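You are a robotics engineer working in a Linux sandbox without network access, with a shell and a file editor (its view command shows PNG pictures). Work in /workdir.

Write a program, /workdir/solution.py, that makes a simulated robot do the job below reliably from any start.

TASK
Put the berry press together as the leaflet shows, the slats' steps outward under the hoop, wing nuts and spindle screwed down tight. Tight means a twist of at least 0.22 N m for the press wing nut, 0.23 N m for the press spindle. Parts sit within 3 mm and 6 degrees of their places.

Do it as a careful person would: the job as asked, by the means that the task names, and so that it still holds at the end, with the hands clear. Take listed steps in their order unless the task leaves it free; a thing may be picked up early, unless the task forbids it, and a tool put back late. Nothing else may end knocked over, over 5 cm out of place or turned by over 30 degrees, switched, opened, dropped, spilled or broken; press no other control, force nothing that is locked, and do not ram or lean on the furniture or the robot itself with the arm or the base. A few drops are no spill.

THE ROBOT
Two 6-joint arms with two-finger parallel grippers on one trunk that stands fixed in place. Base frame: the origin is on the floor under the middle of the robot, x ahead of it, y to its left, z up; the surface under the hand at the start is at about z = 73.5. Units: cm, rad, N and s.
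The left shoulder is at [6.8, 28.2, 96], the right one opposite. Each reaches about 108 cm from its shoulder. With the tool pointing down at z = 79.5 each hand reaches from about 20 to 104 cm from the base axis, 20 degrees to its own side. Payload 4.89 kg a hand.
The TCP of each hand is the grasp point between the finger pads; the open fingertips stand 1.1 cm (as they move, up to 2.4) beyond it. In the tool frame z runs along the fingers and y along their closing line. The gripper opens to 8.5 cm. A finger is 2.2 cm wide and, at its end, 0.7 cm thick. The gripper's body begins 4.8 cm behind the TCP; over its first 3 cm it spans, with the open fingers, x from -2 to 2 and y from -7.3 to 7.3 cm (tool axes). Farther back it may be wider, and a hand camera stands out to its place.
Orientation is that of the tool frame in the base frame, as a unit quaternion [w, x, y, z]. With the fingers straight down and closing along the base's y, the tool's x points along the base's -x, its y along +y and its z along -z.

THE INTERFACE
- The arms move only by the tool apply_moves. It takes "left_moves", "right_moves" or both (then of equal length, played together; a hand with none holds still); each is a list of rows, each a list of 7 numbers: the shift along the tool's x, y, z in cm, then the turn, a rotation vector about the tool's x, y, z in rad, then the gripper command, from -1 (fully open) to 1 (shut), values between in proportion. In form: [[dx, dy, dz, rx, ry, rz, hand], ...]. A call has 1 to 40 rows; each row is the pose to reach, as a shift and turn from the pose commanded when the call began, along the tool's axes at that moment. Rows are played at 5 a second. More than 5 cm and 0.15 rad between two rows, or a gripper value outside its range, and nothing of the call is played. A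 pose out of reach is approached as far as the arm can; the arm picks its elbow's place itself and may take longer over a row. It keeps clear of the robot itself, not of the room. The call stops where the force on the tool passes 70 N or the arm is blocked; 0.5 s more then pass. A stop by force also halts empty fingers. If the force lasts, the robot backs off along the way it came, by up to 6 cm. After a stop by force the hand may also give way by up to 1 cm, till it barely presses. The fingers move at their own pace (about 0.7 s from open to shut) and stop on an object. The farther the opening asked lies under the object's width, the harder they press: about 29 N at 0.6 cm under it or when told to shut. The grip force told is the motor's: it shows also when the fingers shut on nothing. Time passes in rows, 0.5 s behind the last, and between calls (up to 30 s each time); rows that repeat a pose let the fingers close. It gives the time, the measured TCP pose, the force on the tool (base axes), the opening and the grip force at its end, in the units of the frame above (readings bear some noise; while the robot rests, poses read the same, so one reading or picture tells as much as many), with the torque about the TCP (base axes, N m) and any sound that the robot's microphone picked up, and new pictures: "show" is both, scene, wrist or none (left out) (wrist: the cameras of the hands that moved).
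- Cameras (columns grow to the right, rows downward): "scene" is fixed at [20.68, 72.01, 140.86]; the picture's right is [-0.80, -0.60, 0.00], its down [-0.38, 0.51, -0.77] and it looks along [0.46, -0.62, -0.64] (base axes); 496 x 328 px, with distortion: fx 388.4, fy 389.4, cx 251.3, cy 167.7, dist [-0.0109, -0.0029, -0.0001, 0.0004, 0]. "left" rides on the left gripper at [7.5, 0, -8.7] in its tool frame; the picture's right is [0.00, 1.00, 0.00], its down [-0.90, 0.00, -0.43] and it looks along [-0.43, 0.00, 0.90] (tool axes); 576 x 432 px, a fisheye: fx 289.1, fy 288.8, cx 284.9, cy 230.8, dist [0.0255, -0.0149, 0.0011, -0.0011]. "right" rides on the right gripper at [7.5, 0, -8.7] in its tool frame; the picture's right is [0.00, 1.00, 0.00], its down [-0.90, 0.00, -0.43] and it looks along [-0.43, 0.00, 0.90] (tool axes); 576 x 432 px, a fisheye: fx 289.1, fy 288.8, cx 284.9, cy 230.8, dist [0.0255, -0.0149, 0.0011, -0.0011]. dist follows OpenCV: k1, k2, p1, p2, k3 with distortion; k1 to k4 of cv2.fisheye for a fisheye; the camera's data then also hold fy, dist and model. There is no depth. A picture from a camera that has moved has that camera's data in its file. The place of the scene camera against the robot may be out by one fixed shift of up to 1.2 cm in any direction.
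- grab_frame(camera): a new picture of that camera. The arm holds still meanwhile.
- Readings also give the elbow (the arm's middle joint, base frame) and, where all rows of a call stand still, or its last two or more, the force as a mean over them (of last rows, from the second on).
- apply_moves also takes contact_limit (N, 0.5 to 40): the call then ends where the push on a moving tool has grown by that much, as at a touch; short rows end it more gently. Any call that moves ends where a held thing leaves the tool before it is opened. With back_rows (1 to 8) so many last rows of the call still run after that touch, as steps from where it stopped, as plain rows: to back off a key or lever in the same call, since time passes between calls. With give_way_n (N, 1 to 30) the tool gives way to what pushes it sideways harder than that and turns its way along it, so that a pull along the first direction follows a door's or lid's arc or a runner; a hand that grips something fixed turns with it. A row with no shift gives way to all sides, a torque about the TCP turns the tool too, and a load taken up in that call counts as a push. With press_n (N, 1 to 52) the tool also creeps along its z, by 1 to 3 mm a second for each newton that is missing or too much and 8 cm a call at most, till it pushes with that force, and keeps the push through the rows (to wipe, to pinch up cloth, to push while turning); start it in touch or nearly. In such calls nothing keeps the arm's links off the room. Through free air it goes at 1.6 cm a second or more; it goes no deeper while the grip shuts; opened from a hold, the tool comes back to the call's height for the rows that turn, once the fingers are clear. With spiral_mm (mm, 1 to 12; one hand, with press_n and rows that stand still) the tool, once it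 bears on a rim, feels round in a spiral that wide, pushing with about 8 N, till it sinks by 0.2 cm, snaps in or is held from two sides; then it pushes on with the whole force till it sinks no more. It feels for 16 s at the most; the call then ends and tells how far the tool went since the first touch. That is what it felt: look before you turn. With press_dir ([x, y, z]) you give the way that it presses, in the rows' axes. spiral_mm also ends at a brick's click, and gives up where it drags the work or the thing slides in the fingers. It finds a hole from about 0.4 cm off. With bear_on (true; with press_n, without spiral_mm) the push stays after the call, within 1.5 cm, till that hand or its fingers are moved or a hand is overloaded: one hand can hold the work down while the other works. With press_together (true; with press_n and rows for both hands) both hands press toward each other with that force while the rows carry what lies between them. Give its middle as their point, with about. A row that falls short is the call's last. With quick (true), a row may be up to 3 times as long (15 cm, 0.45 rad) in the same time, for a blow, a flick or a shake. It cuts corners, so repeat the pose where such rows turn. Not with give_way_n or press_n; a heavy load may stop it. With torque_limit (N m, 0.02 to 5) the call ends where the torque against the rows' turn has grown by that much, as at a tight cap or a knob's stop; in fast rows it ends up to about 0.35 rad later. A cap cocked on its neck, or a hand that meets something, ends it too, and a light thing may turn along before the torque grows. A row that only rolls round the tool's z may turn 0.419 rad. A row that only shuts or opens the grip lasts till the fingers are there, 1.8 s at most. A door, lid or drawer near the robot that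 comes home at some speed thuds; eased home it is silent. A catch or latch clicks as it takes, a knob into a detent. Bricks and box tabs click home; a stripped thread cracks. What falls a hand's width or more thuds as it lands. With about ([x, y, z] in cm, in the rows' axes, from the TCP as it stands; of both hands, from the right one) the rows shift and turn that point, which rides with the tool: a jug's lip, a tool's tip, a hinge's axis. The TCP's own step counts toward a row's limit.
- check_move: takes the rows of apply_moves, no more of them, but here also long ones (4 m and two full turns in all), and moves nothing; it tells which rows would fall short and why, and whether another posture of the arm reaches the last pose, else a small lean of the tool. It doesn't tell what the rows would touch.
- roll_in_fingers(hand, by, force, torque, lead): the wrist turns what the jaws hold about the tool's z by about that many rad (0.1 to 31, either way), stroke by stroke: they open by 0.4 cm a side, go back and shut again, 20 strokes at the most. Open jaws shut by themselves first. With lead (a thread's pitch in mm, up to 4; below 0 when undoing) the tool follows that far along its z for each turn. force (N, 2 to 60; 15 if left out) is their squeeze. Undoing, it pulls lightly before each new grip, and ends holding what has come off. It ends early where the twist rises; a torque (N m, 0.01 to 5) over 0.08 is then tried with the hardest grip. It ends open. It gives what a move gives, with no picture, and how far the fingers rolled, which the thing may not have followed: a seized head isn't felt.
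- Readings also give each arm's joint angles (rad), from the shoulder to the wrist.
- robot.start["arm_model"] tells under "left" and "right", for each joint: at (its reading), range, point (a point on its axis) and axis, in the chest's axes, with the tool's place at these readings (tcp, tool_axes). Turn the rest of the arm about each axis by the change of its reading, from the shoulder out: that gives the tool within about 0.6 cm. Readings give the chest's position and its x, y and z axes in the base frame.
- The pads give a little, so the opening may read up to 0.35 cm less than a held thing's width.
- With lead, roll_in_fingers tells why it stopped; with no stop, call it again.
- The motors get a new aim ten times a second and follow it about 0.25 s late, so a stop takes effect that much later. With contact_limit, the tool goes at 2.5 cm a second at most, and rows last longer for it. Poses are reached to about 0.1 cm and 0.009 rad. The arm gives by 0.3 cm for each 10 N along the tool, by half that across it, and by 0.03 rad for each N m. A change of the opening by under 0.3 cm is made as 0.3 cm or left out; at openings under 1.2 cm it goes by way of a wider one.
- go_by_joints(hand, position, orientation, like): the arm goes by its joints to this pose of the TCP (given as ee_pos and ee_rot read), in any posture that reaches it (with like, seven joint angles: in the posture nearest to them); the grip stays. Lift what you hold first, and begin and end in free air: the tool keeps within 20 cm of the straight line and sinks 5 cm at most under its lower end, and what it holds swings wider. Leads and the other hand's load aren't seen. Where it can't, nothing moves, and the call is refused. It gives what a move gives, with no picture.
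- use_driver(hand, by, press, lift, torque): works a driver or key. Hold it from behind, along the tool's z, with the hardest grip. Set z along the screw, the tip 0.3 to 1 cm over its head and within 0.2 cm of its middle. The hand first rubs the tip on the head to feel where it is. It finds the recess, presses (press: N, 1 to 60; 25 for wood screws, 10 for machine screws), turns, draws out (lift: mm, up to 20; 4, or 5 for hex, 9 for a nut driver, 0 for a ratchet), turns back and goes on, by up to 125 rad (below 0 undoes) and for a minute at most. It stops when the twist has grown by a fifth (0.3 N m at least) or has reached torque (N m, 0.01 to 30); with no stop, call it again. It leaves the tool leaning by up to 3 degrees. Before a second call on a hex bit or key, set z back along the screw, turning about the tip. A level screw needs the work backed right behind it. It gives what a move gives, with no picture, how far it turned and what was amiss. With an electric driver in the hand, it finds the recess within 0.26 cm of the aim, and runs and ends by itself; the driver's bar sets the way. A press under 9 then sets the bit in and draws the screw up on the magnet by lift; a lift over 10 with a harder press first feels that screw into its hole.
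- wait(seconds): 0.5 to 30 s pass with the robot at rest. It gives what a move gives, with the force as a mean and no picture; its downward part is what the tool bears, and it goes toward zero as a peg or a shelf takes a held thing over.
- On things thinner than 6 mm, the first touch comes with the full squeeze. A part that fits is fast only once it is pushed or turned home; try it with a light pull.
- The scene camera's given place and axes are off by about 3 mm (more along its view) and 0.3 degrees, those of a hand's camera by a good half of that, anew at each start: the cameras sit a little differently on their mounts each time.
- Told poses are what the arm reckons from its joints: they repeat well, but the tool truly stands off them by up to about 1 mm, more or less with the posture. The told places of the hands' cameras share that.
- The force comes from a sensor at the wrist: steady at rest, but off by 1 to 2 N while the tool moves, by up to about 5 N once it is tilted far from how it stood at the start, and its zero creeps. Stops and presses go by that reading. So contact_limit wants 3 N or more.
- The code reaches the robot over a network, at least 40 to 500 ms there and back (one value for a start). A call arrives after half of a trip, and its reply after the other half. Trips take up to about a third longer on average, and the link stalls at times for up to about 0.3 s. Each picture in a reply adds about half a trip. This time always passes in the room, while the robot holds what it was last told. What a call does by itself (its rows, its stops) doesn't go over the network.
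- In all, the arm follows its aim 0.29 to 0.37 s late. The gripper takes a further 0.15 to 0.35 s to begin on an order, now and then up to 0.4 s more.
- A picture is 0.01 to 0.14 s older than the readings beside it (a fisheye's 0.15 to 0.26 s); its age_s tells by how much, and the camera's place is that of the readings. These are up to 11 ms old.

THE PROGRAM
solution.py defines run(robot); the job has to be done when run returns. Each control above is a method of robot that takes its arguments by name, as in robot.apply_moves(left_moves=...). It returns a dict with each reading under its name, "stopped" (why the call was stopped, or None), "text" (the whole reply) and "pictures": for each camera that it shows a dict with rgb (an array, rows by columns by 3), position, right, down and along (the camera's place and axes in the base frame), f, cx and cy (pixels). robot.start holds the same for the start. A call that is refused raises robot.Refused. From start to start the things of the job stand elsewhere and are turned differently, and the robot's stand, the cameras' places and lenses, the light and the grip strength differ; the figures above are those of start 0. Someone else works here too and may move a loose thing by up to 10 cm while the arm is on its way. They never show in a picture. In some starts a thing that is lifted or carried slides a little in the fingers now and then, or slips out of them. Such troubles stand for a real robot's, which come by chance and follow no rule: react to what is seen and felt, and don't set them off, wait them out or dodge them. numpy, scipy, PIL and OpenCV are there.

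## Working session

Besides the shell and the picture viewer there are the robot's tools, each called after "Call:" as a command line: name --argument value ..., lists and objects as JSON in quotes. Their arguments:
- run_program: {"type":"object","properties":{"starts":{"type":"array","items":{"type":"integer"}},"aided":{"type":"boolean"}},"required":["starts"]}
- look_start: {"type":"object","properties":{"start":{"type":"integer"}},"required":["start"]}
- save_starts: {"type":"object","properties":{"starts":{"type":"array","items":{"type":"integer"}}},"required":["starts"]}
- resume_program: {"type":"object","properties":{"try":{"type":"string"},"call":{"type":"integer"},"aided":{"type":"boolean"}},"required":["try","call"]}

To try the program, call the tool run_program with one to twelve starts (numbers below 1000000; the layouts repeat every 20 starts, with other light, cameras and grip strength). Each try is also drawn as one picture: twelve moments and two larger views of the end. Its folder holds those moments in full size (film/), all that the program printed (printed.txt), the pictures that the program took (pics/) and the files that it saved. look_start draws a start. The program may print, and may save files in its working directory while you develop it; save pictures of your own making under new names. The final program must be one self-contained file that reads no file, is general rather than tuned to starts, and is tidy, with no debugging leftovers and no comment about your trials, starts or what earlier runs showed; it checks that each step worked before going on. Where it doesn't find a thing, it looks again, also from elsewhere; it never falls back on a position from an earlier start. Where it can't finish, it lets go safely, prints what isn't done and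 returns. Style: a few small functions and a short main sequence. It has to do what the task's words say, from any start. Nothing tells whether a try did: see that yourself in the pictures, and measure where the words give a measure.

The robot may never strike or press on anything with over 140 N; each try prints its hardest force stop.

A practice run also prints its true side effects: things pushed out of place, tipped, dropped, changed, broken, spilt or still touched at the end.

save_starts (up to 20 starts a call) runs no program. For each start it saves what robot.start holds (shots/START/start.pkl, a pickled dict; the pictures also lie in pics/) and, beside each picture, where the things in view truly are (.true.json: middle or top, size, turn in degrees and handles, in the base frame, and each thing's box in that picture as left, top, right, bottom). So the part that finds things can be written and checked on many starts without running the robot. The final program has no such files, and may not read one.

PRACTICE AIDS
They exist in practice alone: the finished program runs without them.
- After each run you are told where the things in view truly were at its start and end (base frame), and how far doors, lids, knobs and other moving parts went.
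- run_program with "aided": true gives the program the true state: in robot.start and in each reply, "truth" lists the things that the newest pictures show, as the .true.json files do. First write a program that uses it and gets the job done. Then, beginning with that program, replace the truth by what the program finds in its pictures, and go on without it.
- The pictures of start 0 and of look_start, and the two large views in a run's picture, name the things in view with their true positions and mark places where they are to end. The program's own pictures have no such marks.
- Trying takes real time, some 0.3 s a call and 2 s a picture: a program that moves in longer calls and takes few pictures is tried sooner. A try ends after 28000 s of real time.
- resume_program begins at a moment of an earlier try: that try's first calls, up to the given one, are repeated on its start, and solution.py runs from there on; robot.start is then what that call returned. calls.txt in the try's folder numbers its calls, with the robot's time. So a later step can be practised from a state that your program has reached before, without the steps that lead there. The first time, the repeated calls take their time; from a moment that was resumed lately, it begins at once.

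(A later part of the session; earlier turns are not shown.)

```bash
cd /workdir && ls && cat build.py && cat src/a_geom.py src/b_parts.py
```

```text
build.py
dev.py
pics
runs
shots
solution.py
src
start0
truths.py
vis.py
import sys,glob
mode=sys.argv[1]
s=''.join(open(f).read() for f in sorted(glob.glob('/workdir/src/[a-z]_*.py')))
if mode=='final':
    s=''.join(l for l in s.splitlines(True) if not l.strip().startswith('DBG(')).rstrip()+'\n'
else:
    s+=open('/workdir/src/debug.py').read()
    for f in sys.argv[2:]: s+=open(f).read()
compile(s,'solution.py','exec')
open('/workdir/solution.py','w').write(s); print(len(s.splitlines()),'lines')
"""Puts the berry press together in the leaflet's order.

Every part has a small solid model. Its edges are fitted to the hand cameras' pictures to find
the part, to measure how it sits in the fingers, and to check it in its place.
Units are cm, rad and N; a pose is a 4 x 4 matrix in the robot's base frame.
"""
import cv2
import numpy as np
from scipy.spatial.transform import Rotation

PI = np.pi
X, Y, Z = np.eye(3)


class Trouble(Exception):
    """A step did not work."""


# ---------------------------------------------------------------- poses

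def pose(shift=(0, 0, 0), turn=(0, 0, 0)):
    matrix = np.eye(4)
    matrix[:3, :3] = Rotation.from_rotvec(np.array(turn, float)).as_matrix()
    matrix[:3, 3] = shift
    return matrix


def inv(frame):
    return np.linalg.inv(frame)


def put(frame, points):
    return np.asarray(points, float) @ frame[:3, :3].T + frame[:3, 3]


def moved(frame, shift=(0, 0, 0), turn=(0, 0, 0)):
    """The frame shifted, and turned about its own origin, along the base's axes."""
    matrix = pose(turn=turn) @ frame
    matrix[:3, 3] = frame[:3, 3] + shift
    return matrix


def at_height(frame, z):
    return moved(frame, Z * (z - frame[2, 3]))


def offset(start, end):
    """The shift and the turn, along the base's axes, that lead from one pose to another."""
    turn = Rotation.from_matrix(end[:3, :3] @ start[:3, :3].T).as_rotvec()
    return np.r_[end[:3, 3] - start[:3, 3], turn]


def norm(vectors):
    return np.linalg.norm(vectors, axis=-1)


def unit(vectors):
    return vectors / (norm(vectors)[..., None] + 1e-12)


def wrap(angle, period=2 * PI):
    return (angle + period / 2) % period - period / 2


def yaw_of(frame):
    return np.arctan2(frame[1, 0], frame[0, 0])


def lean_of(frame):
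    return np.arccos(np.clip(frame[2, 2], -1, 1))


# ---------------------------------------------------------------- solid models

def ring(radius, corners=24):
    """A regular polygon whose sides lie at this distance from its middle."""
    angles = (np.arange(corners) + 0.5) * 2 * PI / corners
    return np.c_[np.cos(angles), np.sin(angles)] * radius / np.cos(PI / corners)


def rect(x0, x1, y0, y1):
    return np.array([[x0, y0], [x1, y0], [x1, y1], [x0, y1]], float)


class Prism:
    """A convex outline (anticlockwise) drawn out from z0 to z1; without z1, the mouth of a hole.

    Each edge sample holds its place, its direction (as long as its weight) and the normals of the
    two faces beside it.
    """

    def __init__(self, outline, z0, z1=None, frame=np.eye(4), gap=0.3):
        outline = np.asarray(outline, float)
        low = np.c_[outline, np.full(len(outline), z0)]
        high = low if z1 is None else low + Z * (z1 - z0)
        sides = unit(np.cross(np.roll(low, -1, 0) - low, Z))
        edges = []
        for i, side in enumerate(sides):
            j = (i + 1) % len(sides)
            edges.append((high[i], high[j], Z, Z if z1 is None else side, True))
            if z1 is not None:
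                edges.append((low[i], low[j], -Z, side, True))
                edges.append((low[i], high[i], sides[i - 1], side, len(sides) <= 12))
        samples, sharp = [], []
        for a, b, first, second, is_sharp in edges:
            count = max(1, int(round(norm(b - a) / gap)))
            piece = (b - a) / count
            samples += [[a + piece * (k + 0.5), piece / gap, first, second] for k in range(count)]
            sharp += [is_sharp] * count
        self.samples = np.array(samples) @ frame[:3, :3].T
        self.samples[:, 0] += frame[:3, 3]
        self.sharp = np.array(sharp)
        normals = np.vstack([sides, -Z, Z]) @ frame[:3, :3].T
        anchors = put(frame, np.vstack([low, low[0], high[0]]))
        self.planes = None if z1 is None else (normals, np.sum(normals * anchors, 1))


class Shape:
    """A body made of prisms."""

    def __init__(self, *prisms):
        self.samples = np.vstack([p.samples for p in prisms])
        self.sharp = np.concatenate([p.sharp for p in prisms])
        self.solids = [p.planes for p in prisms if p.planes]
        self.points = self.samples[:, 0]
        self.heart = (self.points.min(0) + self.points.max(0)) / 2

    def hides(self, frame, eye, points):
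        """Which points the body covers, seen from the eye."""
        eye, points = put(inv(frame), eye), put(inv(frame), points)
        hidden = np.zeros(len(points), bool)
        for normals, levels in self.solids:
            rate = (eye - points) @ normals.T + 1e-9
            reach = (levels - 0.02 - points @ normals.T) / rate
            hidden |= np.where(rate < 0, reach, 0).max(1, initial=0) < np.where(rate > 0, reach, 1).min(1, initial=1)
        return hidden

    def distance(self, frame, points):
        """About how far each point lies outside the body."""
        points = put(inv(frame), points)
        return np.min([(points @ normals.T - levels).max(1) for normals, levels in self.solids], 0)

    def edges(self, frame, eye):
        """Places and directions of the edge samples that face the eye."""
        sight = put(inv(frame), eye) - self.samples[:, 0]
        first, second = (np.sum(sight * self.samples[:, k], 1) > 0 for k in (2, 3))
        chosen = self.samples[(first ^ second) | (first & self.sharp)]
        points = put(frame, chosen[:, 0])
        free = ~self.hides(frame, eye, points)
        return points[free], chosen[free, 1] @ frame[:3, :3].T


def gap_to(bodies, points):
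    """The least distance from the points to any of the bodies, which are (shape, pose) pairs."""
    return min((shape.distance(frame, points).min() for shape, frame in bodies), default=99.0)


def tip_reach(opening):
    """How far the fingertips stand beyond the TCP."""
    return np.interp(opening, [0, 1.2, 2.8, 4, 5, 6, 7, 8.5], [2.42, 2.45, 2.4, 2.3, 2.15, 1.95, 1.68, 1.13])


def hand_shape(opening):
    """The gripper with its camera, in the tool frame."""
    w, tip = opening / 2, tip_reach(opening)
    sideways = pose(turn=unit(np.ones(3)) * 2 * PI / 3)
    link = [[0.4, -9], [7.3, -9], [w + 3.4, tip - 4.6], [w + 1.4, tip - 3.8], [w - 0.1, tip - 3.8]]
    prisms = [Prism(rect(-2.1, 2.1, -3, 3), -9, -4.5, gap=1), Prism(rect(-6, 9.5, -3, 3), -16, -9.4, gap=1)]
    for side in (sideways, pose(turn=Z * PI) @ sideways):
        prisms += [Prism(rect(w, w + 0.7, tip - 3.9, tip), -1.1, 1.1, side),
                   Prism(rect(w, w + 1.35, tip - 3.9, tip - 0.6), -0.8, 0.8, side),
                   Prism(link, -1.9, 1.9, side, gap=0.5)]
    return Shape(*prisms)


# ---------------------------------------------------------------- the kit

def red(rgb):
    return np.clip(((rgb[..., 0] - rgb[..., 1]) - 1.6 * (rgb[..., 1] - rgb[..., 2])) / (rgb[..., 0] + 15) * 6, 0, 1)


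def yellow(rgb):
    return np.clip((rgb[..., 1] - rgb[..., 2]) / (rgb[..., 1] + 15) * 6 + np.maximum(rgb[..., 0] - 200, 0) / 40, 0, 1)


def black(rgb):
    return np.clip((95 - rgb.max(-1)) / 45, 0, 1)


def grips(point, width, headings, pitches=(0,), cost=0.0):
    """Ways to hold a part: the tool's pose in the part's frame, the part's width there, a cost.
    The point lies 0.9 cm behind the fingertips; the tool's x and the camera lie toward the heading."""
    return [(pose(point, Z * heading) @ pose(turn=Y * pitch) @ pose(turn=X * PI) @ pose(Z * (0.9 - tip_reach(width))),
             width, cost + 4 * abs(pitch)) for heading in headings for pitch in pitches]


def collar_grips(heading, pitch):
    """Grips on the spindle's collar, slanting over its handle, with the camera on either side."""
    [(tool, width, cost)] = grips([0, 0, 5.03], 2.5, [heading], [pitch])
    return [(tool @ pose([0.35, 0, -0.2]) @ turn, width, cost) for turn in around(2)]


def around(count):
    return [pose(turn=Z * k * 2 * PI / count) for k in range(count)]


class Part:
    """A kind of part. Its frame has its origin at its foot, with z up when it is in its place.

    spots are points on it with their colours; rests are the ways it can lie on the mat; turns tells
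    in how many turns about z it looks alike; a loose one may lie aslant.
    """

    def __init__(self, name, prisms, spots, turns, holds=(), rests=(np.eye(4),), loose=False):
        self.name, self.shape, self.spots, self.turns = name, Shape(*prisms), spots, turns
        self.holds, self.rests = holds, rests
        self.slack = [1, 1, 0.6, 0.15, 0.15, 0.3] if loose else [1, 1, 0.03, 0.005, 0.005, 0.3]


def base_prisms():
    floor = Prism(ring(5.78, 8), 2.7, 4.05)
    floor.planes = Prism(ring(5.78, 8), 2.5, 3.88).planes
    slots = [Prism(rect(4.05, 5.23, -1.455, 1.455), 3.9, frame=turn) for turn in around(8)]
    rods = [Prism(ring(0.37, 16), 2.5, 16.15, turn @ pose(Y * 8.8)) for turn in around(2)]
    return [Prism(rect(-7.76, 7.76, -11.42, 11.42), 0, 2.5, gap=0.6), floor, *slots, *rods,
            Prism(rect(-10, -6.8, -1.1, 1.1), 2.5, 3.2, gap=0.6)]


UPRIGHT = pose(turn=X * PI / 2)
SIDE = np.tan(PI / 8)

BASE = Part("base", base_prisms(), [([x, y, 4], red) for x in (-2.5, 0, 2.5) for y in (-2.5, 0, 2.5)], 2)
SLAT = Part("slat",
            [Prism(rect(-0.55, 0.55, 0, 6.97), -1.4, 1.4, UPRIGHT, 0.15),
             Prism([[-0.55, 6.9], [0.25, 6.9], [0.25, 7.9], [-0.07, 8.5], [-0.55, 8.5]], -1.4, 1.4, UPRIGHT, 0.15)],
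            [([-0.3, y, z], yellow) for y in (-1, 0, 1) for z in (8.4, 4)], 1,
            grips([0, 0, 6.6], 1.1, (PI / 2, -PI / 2), (0, 0.3))
            + grips([-0.1, 0, 6.9], 2.8, (0, PI), (0, 0.3, 0.8, -0.8), 0.7))
HOOP = Part("hoop",
            [Prism([[4.97, -4.97 * SIDE], [5.4, -5.4 * SIDE], [5.4, 5.4 * SIDE], [4.97, 4.97 * SIDE]], 0, 1.35, turn)
             for turn in around(8)] + [Prism(rect(5.2, 7.98, -0.6, 0.6), 0.08, 1.3, turn) for turn in around(2)],
            [(put(turn, [5.18, 0, 1.2]), black) for turn in around(8)] + [([x, 0, 1.2], black) for x in (-7, 7)], 2,
            grips([6.9, 0, 1.05], 1.2, (PI,)) + grips([6.9, 0, 1.05], 1.2, (0,), cost=3), [pose(Z * 0.55)], True)
PLUNGER = Part("plunger", [Prism(ring(3.8, 48), 0, 1.05), Prism(ring(1.05), 1, 6.15)],
               [([0, 0, 6], red), ([0, 0, 3], red)], 12, grips([0, 0, 5.0], 2.1, (0,), (0, 0.3)))
PILLAR = Part("pillar", [Prism(ring(1.07), 0, 10), Prism(ring(0.42, 16), 10)],
              [([0, 0, z], red) for z in (1, 3, 5, 7)], 12, grips([0, 0, 8.2], 2.15, (0,), (0, 0.3, 0.8, -0.8)))
BEAM = Part("beam",
            [Prism(rect(-11, 11, -1.7, 1.7), 0, 1.97, gap=0.5), Prism(ring(1.47), 1.9, 2.8), Prism(ring(0.745), 2.8),
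             *[Prism(ring(0.465, 16), 1.97, frame=turn @ pose(X * 8.8)) for turn in around(2)]],
            [([x, 0, 2], yellow) for x in (-6, -3, 3, 6)] + [([x, 0, 2], black) for x in (-8.8, 0, 8.8)], 2,
            grips([0, 0, 1.1], 3.4, (0,)) + grips([0, 0, 1.4], 3.4, (0,), (0.35,)), [pose(Z * 0.7)], True)
NUT = Part("wing nut",
           [Prism(ring(0.88), 0, 1.08), Prism(ring(0.39, 16), 1.08),
            *[Prism([[0.8, 0.35], [1.85, 0.8], [2.08, 1.4], [1.88, 2.1], [1.3, 2.1], [0.75, 1.05]], -0.23, 0.23,
                    turn @ UPRIGHT, 0.15) for turn in around(2)]],
           [([0, 0, 1], black)] + [([x, y, 1], yellow) for x, y in ((0, 0.65), (0, -0.65), (1.4, 0), (-1.4, 0))], 2,
           grips([0, 0, 1.1], 1.8, (0,)))
SPINDLE = Part("spindle",
               [Prism(ring(0.5), 0, 2.8), Prism(ring(0.67), 2.78, 4.85), Prism(ring(1.25), 4.76, 5.3),
                Prism(ring(0.8), 5.2, 8.2), Prism(ring(0.53), -3.42, 3.42, pose(Z * 7.4, Y * PI / 2))],
               [([x, 0, 7.4], red) for x in (-2.8, -1.5, 0, 1.5, 2.8)] + [([0, 0, z], red) for z in (5, 6)], 2,
               [hold for heading in np.r_[PI / 2, -PI / 2] for roll in (0, 0.25, -0.25) for pitch in (0.9, 1.15, 1.4)
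                for hold in collar_grips(heading + roll, pitch)],
               [pose(Z * z, X * (PI / 2 + rise)) @ pose(-Z * 7.4) for z, rise in ((0.7, -0.05), (0.6, 0.17), (0.1, 0.45))], True)
CUP = Part("spindle's cup", [Prism(ring(1.02, 4), 0, 2.5), Prism(ring(0.61, 4), 2.5, gap=0.15)],
           [([0, 0, 2.5], black)], 4)

# The leaflet's steps: the part, its places on the base, and how far it is let down into them.
SLOTS = [turn @ pose([4.64, 0, 2.7]) for turn in around(8)]
STEPS = [(SLAT, [SLOTS[k] for k in (6, 2, 7, 0, 1, 5, 3, 4)], 1.4),
         (HOOP, [pose(Z * 9.67)], 1.55),
         (PLUNGER, [pose(Z * 4.05)], 7.2),
         (PILLAR, [pose([0, y, 2.5]) for y in (8.8, -8.8)], 13.7),
         (BEAM, [pose(Z * 12.5, Z * PI / 2)], 3.7),
         (NUT, [pose([0, y, 14.5]) for y in (8.8, -8.8)], 1.7),
         (SPINDLE, [pose(Z * 10.54)], 4.76)]
```

```bash
cd /workdir && cat src/c_vision.py src/d_find.py src/e_arm.py
```

```text
# ---------------------------------------------------------------- seeing

GRAIN = 7.0


class View:
    """A picture of a hand camera, with the camera's pose and the hand that blocks part of it."""

    def __init__(self, picture, tool, opening, mount):
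        self.rgb = cv2.GaussianBlur(picture["rgb"].astype(np.float32), (0, 0), 0.6)
        self.focal = np.array([picture["f"], picture["fy"]])
        self.centre = np.array([picture["cx"], picture["cy"]])
        self.dist = np.r_[1, picture["dist"]][::-1]
        self.told = pose(picture["position"])
        axes = np.array([picture["right"], picture["down"], picture["along"]]).T
        self.told[:3, :3] = Rotation.from_matrix(axes).as_matrix()
        self.tool, self.hand, self.mount = tool, hand_shape(opening), mount

    @property
    def camera(self):
        return self.told @ pose(self.mount[:3], self.mount[3:])

    def pixels(self, points):
        local = put(inv(self.camera), points)
        angle = np.arctan2(norm(local[..., :2]), local[..., 2])
        radius = angle * np.polyval(self.dist, np.minimum(angle, 1.4) ** 2)
        return unit(local[..., :2]) * radius[..., None] * self.focal + self.centre

    def colours(self, pixels):
        pixels = np.ascontiguousarray(pixels, np.float32)
        flat = cv2.remap(self.rgb, pixels.reshape(len(pixels), -1, 2), None, cv2.INTER_LINEAR)
        return flat.reshape(*pixels.shape[:-1], 3)

    def shows(self, points, blockers=()):
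        pixels = self.pixels(points)
        seen = np.all((pixels > 4) & (pixels < np.array(self.rgb.shape[1::-1]) - 5), 1)
        seen &= norm((pixels - self.centre) / self.focal) < 1.04
        for shape, frame in [(self.hand, self.tool), *blockers]:
            seen[seen] = ~shape.hides(frame, self.camera[:3, 3], points[seen])
        return seen

    def match(self, shape, frame, reach, blockers=()):
        """For each visible edge sample: its place, its normal in the picture, and the distance
        (pixels) and the weight of the likeliest edge along that normal."""
        points, directions = shape.edges(frame, self.camera[:3, 3])
        seen = self.shows(points, blockers)
        points, directions = points[seen], directions[seen]
        if not len(points):
            return points, np.zeros((0, 2)), np.zeros(0), np.zeros(0)
        pixels = self.pixels(points)
        along = unit(self.pixels(points + 0.01 * directions) - pixels)
        normals = along[:, ::-1] * [1, -1]
        steps = np.arange(-reach - 1.5, reach + 1.6, 0.5)
        line = pixels[:, None] + steps[:, None] * normals[:, None]
        profile = sum(self.colours(line + k * along[:, None]) for k in (-1.2, 0, 1.2)) / 3
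        slope = norm(profile[:, 3:] - profile[:, :-3]) / 1.5
        steps = (steps[3:] + steps[:-3])[1:-1] / 2
        before, here, after = slope[:, :-2], slope[:, 1:-1], slope[:, 2:]
        peaks = np.where((here >= before) & (here > after), here, 0)
        best = np.arange(len(points)), np.argmax(peaks * np.exp(-(steps / reach) ** 2), 1)
        bend = np.minimum(before[best] - 2 * here[best] + after[best], -1e-6)
        shift = np.clip(0.25 * (before[best] - after[best]) / bend, -0.25, 0.25)
        trust = peaks[best] ** 2 / (peaks[best] ** 2 + GRAIN ** 2)
        return points, normals, steps[best[1]] + shift, trust * norm(directions) / norm(directions).mean()


def edge_equations(view, shape, frame, pivot, reach, blockers=()):
    """How the edges' misses change as the body moves about the pivot, and as the camera moves."""
    points, normals, misses, weights = view.match(shape, frame, reach, blockers)
    pixels, columns = view.pixels(points), []
    rates = np.stack([np.sum((view.pixels(points + 0.01 * axis) - pixels) * normals, 1) / 0.01
                      for axis in (X, Y, Z)], 1)
    for axes, sign in ((pivot, 1), (view.camera, -1)):
        columns += [sign * rates @ axes[:3, :3], sign * np.cross(points - axes[:3, 3], rates) @ axes[:3, :3]]
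    return np.hstack(columns), misses, weights


def robust_step(equations, state, slack, reach):
    """A least-squares step that ignores stray edges; also gives the share of edges that agree."""
    rows, misses, weights = (np.concatenate(column) for column in zip(*equations))
    rows, step, stiffness = rows[:, :len(state)], np.zeros(len(state)), np.diag(4 / np.square(slack))
    for scale in (reach, reach / 2, reach / 3, reach / 4):
        weighted = rows.T * weights / (1 + ((misses - rows @ step) / scale) ** 2) ** 2
        step = np.linalg.solve(weighted @ rows + stiffness, weighted @ misses - stiffness @ state)
    agreeing = weights * np.exp(-((misses - rows @ step) / 1.2) ** 2)
    return state + step, agreeing.sum() / (len(agreeing) + 5)


def fit(shape, guess, views, slack, blockers=(), pivot=None, retries=0):
    """Moves a model from the guess onto its edges in the views; gives the pose and a score.
    slack tells how far it may be shifted along, and turned about, each axis of the pivot.
    Retries start anew from poses round the best one so far."""
    if pivot is None:
        pivot = pose(put(guess, shape.heart))

    def placed(state):
        return pivot @ pose(state[:3], state[3:]) @ inv(pivot) @ guess

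    def settle(state):
        for reach in (6, 4, 3, 2, 2):
            equations = [edge_equations(view, shape, placed(state), pivot @ pose(state[:3]), reach, blockers)
                         for view in views]
            state, score = robust_step(equations, state, slack, reach)
        return state, score

    state, score = settle(np.zeros(6))
    hops = [hop for hop, room in zip(np.diag([0.45] * 3 + [0.14] * 3), slack) if room > hop.sum() / 2]
    for _ in range(retries):
        other, better = max((settle(state + sign * hop) for hop in hops for sign in (1, -1)), key=lambda s: s[1])
        if better < score + 0.02:
            break
        state, score = other, better
    return placed(state), score


def fit_mount(views, guess):
    """Finds how the camera sits on the hand, from views of the base and of the open finger pads."""
    pads = Shape(*[Prism(rect(-1.12, 1.12, 4.25, 4.915), tip_reach(8.5) - 3.75, tip_reach(8.5), turn, 0.1)
                   for turn in around(2)])
    frame, state = guess, np.r_[np.zeros(6), views[0].mount]
    for reach in (10, 8, 6, 4, 3, 2, 2):
        equations = [edge_equations(view, BASE.shape, frame, frame, reach) for view in views]
        for view in views if reach < 6 else ():
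            rows, misses, weights = edge_equations(view, pads, view.tool, view.tool, 2 * reach)
            equations.append((rows * np.repeat([0, 1], 6), misses, weights / 4))
        state, score = robust_step(equations, state, [2, 2, 2, 1e-4, 1e-4, 0.3] + [0.3] * 3 + [0.005] * 3, reach)
        frame, views[0].mount[:] = guess @ pose(state[:3], state[3:6]), state[6:]
    return frame, score


CELL = 0.2


def top_map(view, corner, size, z):
    """The view laid out on a level plane: colours, edge directions (as doubled angles), visibility."""
    x, y = np.mgrid[:size[0], :size[1]] * CELL
    points = np.stack([x + corner[0], y + corner[1], np.full(size, z)], -1)
    rgb = view.colours(view.pixels(points))
    coarse = points[::4, ::4]
    seen = view.shows(coarse.reshape(-1, 3)).reshape(coarse.shape[:2]).astype(np.float32)
    dx, dy = np.gradient(rgb, axis=(0, 1))
    lines = np.stack([(dy * dy - dx * dx).sum(-1), -2 * (dx * dy).sum(-1)], -1)
    lines = cv2.GaussianBlur(lines / (norm(lines)[..., None] + 14 ** 2), (0, 0), 0.7)
    return rgb, lines.astype(np.float32), cv2.resize(seen, size[::-1])


def gathered(image, points, weights):
    """At each cell, the weighted mean of the image over a pattern of points round that cell."""
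    cells = np.round(points[:, :2] / CELL).astype(int)
    half = np.abs(cells).max(0)
    kernel = np.zeros(2 * half + 1, np.float32)
    np.add.at(kernel, tuple((cells + half).T), weights)
    return cv2.filter2D(image, -1, kernel, borderType=cv2.BORDER_CONSTANT)


def likely_poses(part, rest, views, middle, extent, others):
    """Where, within the extent round the middle, the part's outline from above and its colours show best."""
    corner, size = middle[:2] - extent, tuple(int(2 * e / CELL) for e in extent)
    points, directions = part.shape.edges(rest, np.array([0.01, 0.02, 500]))
    spots = put(rest, [spot for spot, _ in part.spots])
    heights = np.r_[points[:, 2], spots[:, 2]]
    layers = np.round((heights - heights.max()) / 0.9)
    lines, paints = {}, {}
    for layer in set(layers):
        maps = [top_map(view, corner, size, middle[2] + heights[layers == layer].mean()) for view in views]
        cover = np.maximum(sum(seen for _, _, seen in maps), 1)
        lines[layer] = sum(found * (seen / cover)[..., None] for _, found, seen in maps)
        for colour in {colour for _, colour in part.spots}:
            paints[layer, colour] = sum(colour(rgb) * seen for rgb, _, seen in maps) / cover
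    best, best_yaw = np.zeros(size, np.float32), np.zeros(size)
    turns = part.turns if lean_of(rest) < 0.1 else 1
    for yaw in np.arange(0, 2 * PI / turns, min(0.26, 1.0 / norm(points[:, :2]).max())):
        turn, outline, paint = pose(turn=Z * yaw), 0, 0
        doubled = (put(turn, directions) @ [1, 1j, 0]) ** 2 / norm(directions) / norm(directions).sum()
        for layer in set(layers[:len(points)]):
            chosen = layers[:len(points)] == layer
            for k, weights in enumerate((doubled.real, doubled.imag)):
                outline += gathered(lines[layer][..., k], put(turn, points[chosen]), weights[chosen])
        for spot, layer, (_, colour) in zip(put(turn, spots), layers[len(points):], part.spots):
            paint += np.roll(paints[layer, colour], -np.round(spot[:2] / CELL).astype(int), (0, 1))
        score = outline * (paint / len(spots)) ** 2
        best_yaw[score > best] = yaw
        best = np.maximum(best, score)
    peaks = np.argwhere((best == cv2.dilate(best, np.ones((5, 5)))) & (best > 0.03))
    frames = [pose([*(corner + peak * CELL), middle[2]], Z * best_yaw[tuple(peak)]) @ rest
              for peak in peaks[np.argsort(-best[tuple(peaks.T)])[:150]]]
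    return [frame for frame in frames if gap_to(others, put(frame, [part.shape.heart])) > 0.3]


def colour_share(part, frame, views, blockers=()):
    """The share of the part's visible spots that have their colour."""
    spots, shares = put(frame, [spot for spot, _ in part.spots]), []
    for view in views:
        found = zip(part.spots, view.colours(view.pixels(spots)), view.shows(spots, blockers))
        shares += [colour(rgb) for (_, colour), rgb, seen in found if seen]
    return np.mean(shares) if shares else 0.0


def locate(part, guess, views, blockers=(), retries=0):
    """The part's pose near a guess, and a score from its edges and colours."""
    frame, score = fit(part.shape, guess, views, part.slack, blockers, retries=retries)
    return frame, score * colour_share(part, frame, views, blockers)


def detect(part, views, middle, extent, count=1, others=()):
    """Up to count places, clear of the other bodies, where the part shows near the middle (a point
    on the mat); as (pose, score), the best first."""
    guesses = [moved(guess, turn=Z * flip) for rest in part.rests
               for guess in likely_poses(part, rest, views, middle, extent, others)[:2 + 4 * count]
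               for flip in ((0, PI) if part is SLAT else (0,))]
    found = sorted((locate(part, guess, views, others) for guess in guesses), key=lambda entry: -entry[1])
    kept, heart = [], part.shape.heart
    for frame, _ in found:
        if len(kept) <= count and all(norm(put(frame, heart) - put(other, heart)) > 2.2 for other, _ in kept):
            kept.append(locate(part, frame, views, others, retries=3))
    return sorted(kept, key=lambda entry: -entry[1])


# ---------------------------------------------------------------- the arms

OPEN = 8.5
DOWN = pose(turn=Y * PI)
FULL_STRETCH, FULL_ROLL = 80.8, 2.95


class Arm:
    """One arm with its gripper and camera. aim is the pose last commanded, tool the one measured."""

    def __init__(self, robot, side):
        self.robot, self.side = robot, side
        model = robot.start["arm_model"][side]
        points = np.array(model["point"])
        self.shoulder = points[0] + robot.start["chest position"]
        self.sidestep = (model["tcp"] - points[0]) @ model["axis"][1]
        self.mount, self.width, self.load = np.zeros(6), OPEN, None
        self.read(robot.start)
        self.aim = self.tool

    def read(self, reply):
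        w, *xyz = reply[f"{self.side}_ee_rot"]
        self.tool = pose(reply[f"{self.side}_ee_pos"], Rotation.from_quat([*xyz, w]).as_rotvec())
        self.opening = reply[f"{self.side}_opening"]
        self.force = np.array(reply[f"{self.side}_contact_force"])
        self.moment = np.array(reply[f"{self.side}_moment"])

    def posture(self, position, axis):
        """The axis of the wrist's middle joint, and how far the arm is stretched."""
        wrist = position - 24.2 * axis - self.shoulder
        heading = np.arctan2(wrist[1], wrist[0]) - np.arcsin(np.clip(self.sidestep / norm(wrist[:2]), -1, 1))
        across = np.array([-np.sin(heading), np.cos(heading), 0])
        ahead = unit(np.cross(axis, across))
        return ahead, norm(wrist - 10 * ahead - self.sidestep * across)

    def strain(self, tool):
        """0 for an easy pose, rising toward the arm's limits, infinite beyond them."""
        stretch = self.posture(tool[:3, 3], tool[:3, 2])[1]
        sideways = abs(np.cross(Z, unit((tool[:3, 3] - self.shoulder) * [1, 1, 0])) @ tool[:3, 2])
        roll = abs(self.roll(tool))
        if stretch > FULL_STRETCH or stretch < 22 or roll > FULL_ROLL or sideways > 0.8:
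            return np.inf
        return max(0, stretch - 78.5) * 0.5 + max(0, roll - 2.4) * 2 + 0.05 * roll

    def roll(self, tool):
        """The last joint's angle at this pose."""
        ahead = self.posture(tool[:3, 3], tool[:3, 2])[0]
        return np.arctan2(-tool[:3, 1] @ ahead, -tool[:3, 0] @ ahead)

    def rolled(self, position, axis, roll):
        """The tool's pose with this place and direction, and the last joint at this angle."""
        ahead, tool = self.posture(position, axis)[0], pose(position)
        tool[:3, :3] = np.array([-ahead, np.cross(ahead, axis), axis]).T
        return tool @ pose(turn=-Z * roll)

    def line(self, start, end, pace=4.5):
        """Poses along a straight line, near enough for rows; the last joint stays within its range."""
        a, b = (np.r_[tool[:3, 3], tool[:3, 2], self.roll(tool)] for tool in (start, end))
        count = 1
        while True:
            path = [self.rolled(v[:3], unit(v[3:6]), v[6]) for v in np.linspace(a, b, count + 1)]
            steps = np.array([offset(*pair) for pair in zip(path, path[1:])])
            excess = max(norm(steps[:, :3]).max() / pace, norm(steps[:, 3:]).max() / 0.145)
            if excess <= 1:
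                return path[1:]
            count = int(count * excess) + 1

    def play(self, path, **limits):
        """Moves along the poses; gives why the move was stopped, or None."""
        for first in range(0, len(path), 40):
            piece, hand = path[first:first + 40], 1 - 2 * self.width / OPEN
            rows = [[*map(float, offset(np.eye(4), inv(self.aim) @ tool)), float(hand)] for tool in piece]
            reply = self.robot.apply_moves(**{f"{self.side}_moves": rows}, **limits)
            self.read(reply)
            lag = offset(self.tool, piece[-1])
            arrived = not reply["stopped"] and "press_n" not in limits and norm(lag[:3]) < 0.6
            self.aim = piece[-1] if arrived else self.tool
            if reply["stopped"]:
                return reply["stopped"]
        return None

    def move(self, *goals, pace=4.5, settle=0, **limits):
        """Goes to each goal in turn, in straight lines."""
        path = [self.aim]
        for goal in goals:
            path += self.line(path[-1], goal, pace) + [goal]
        return self.play(path[1:-1] + path[-1:] * settle, **limits)

    def grip(self, width):
        if abs(width - self.width) > 0.05:
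            self.width = float(np.clip(width, 0, OPEN))
            self.play([self.aim] * 3)

    def look(self):
        picture = self.robot.grab_frame(camera=self.side)["pictures"][self.side]
        return View(picture, self.tool, self.opening, self.mount)
```

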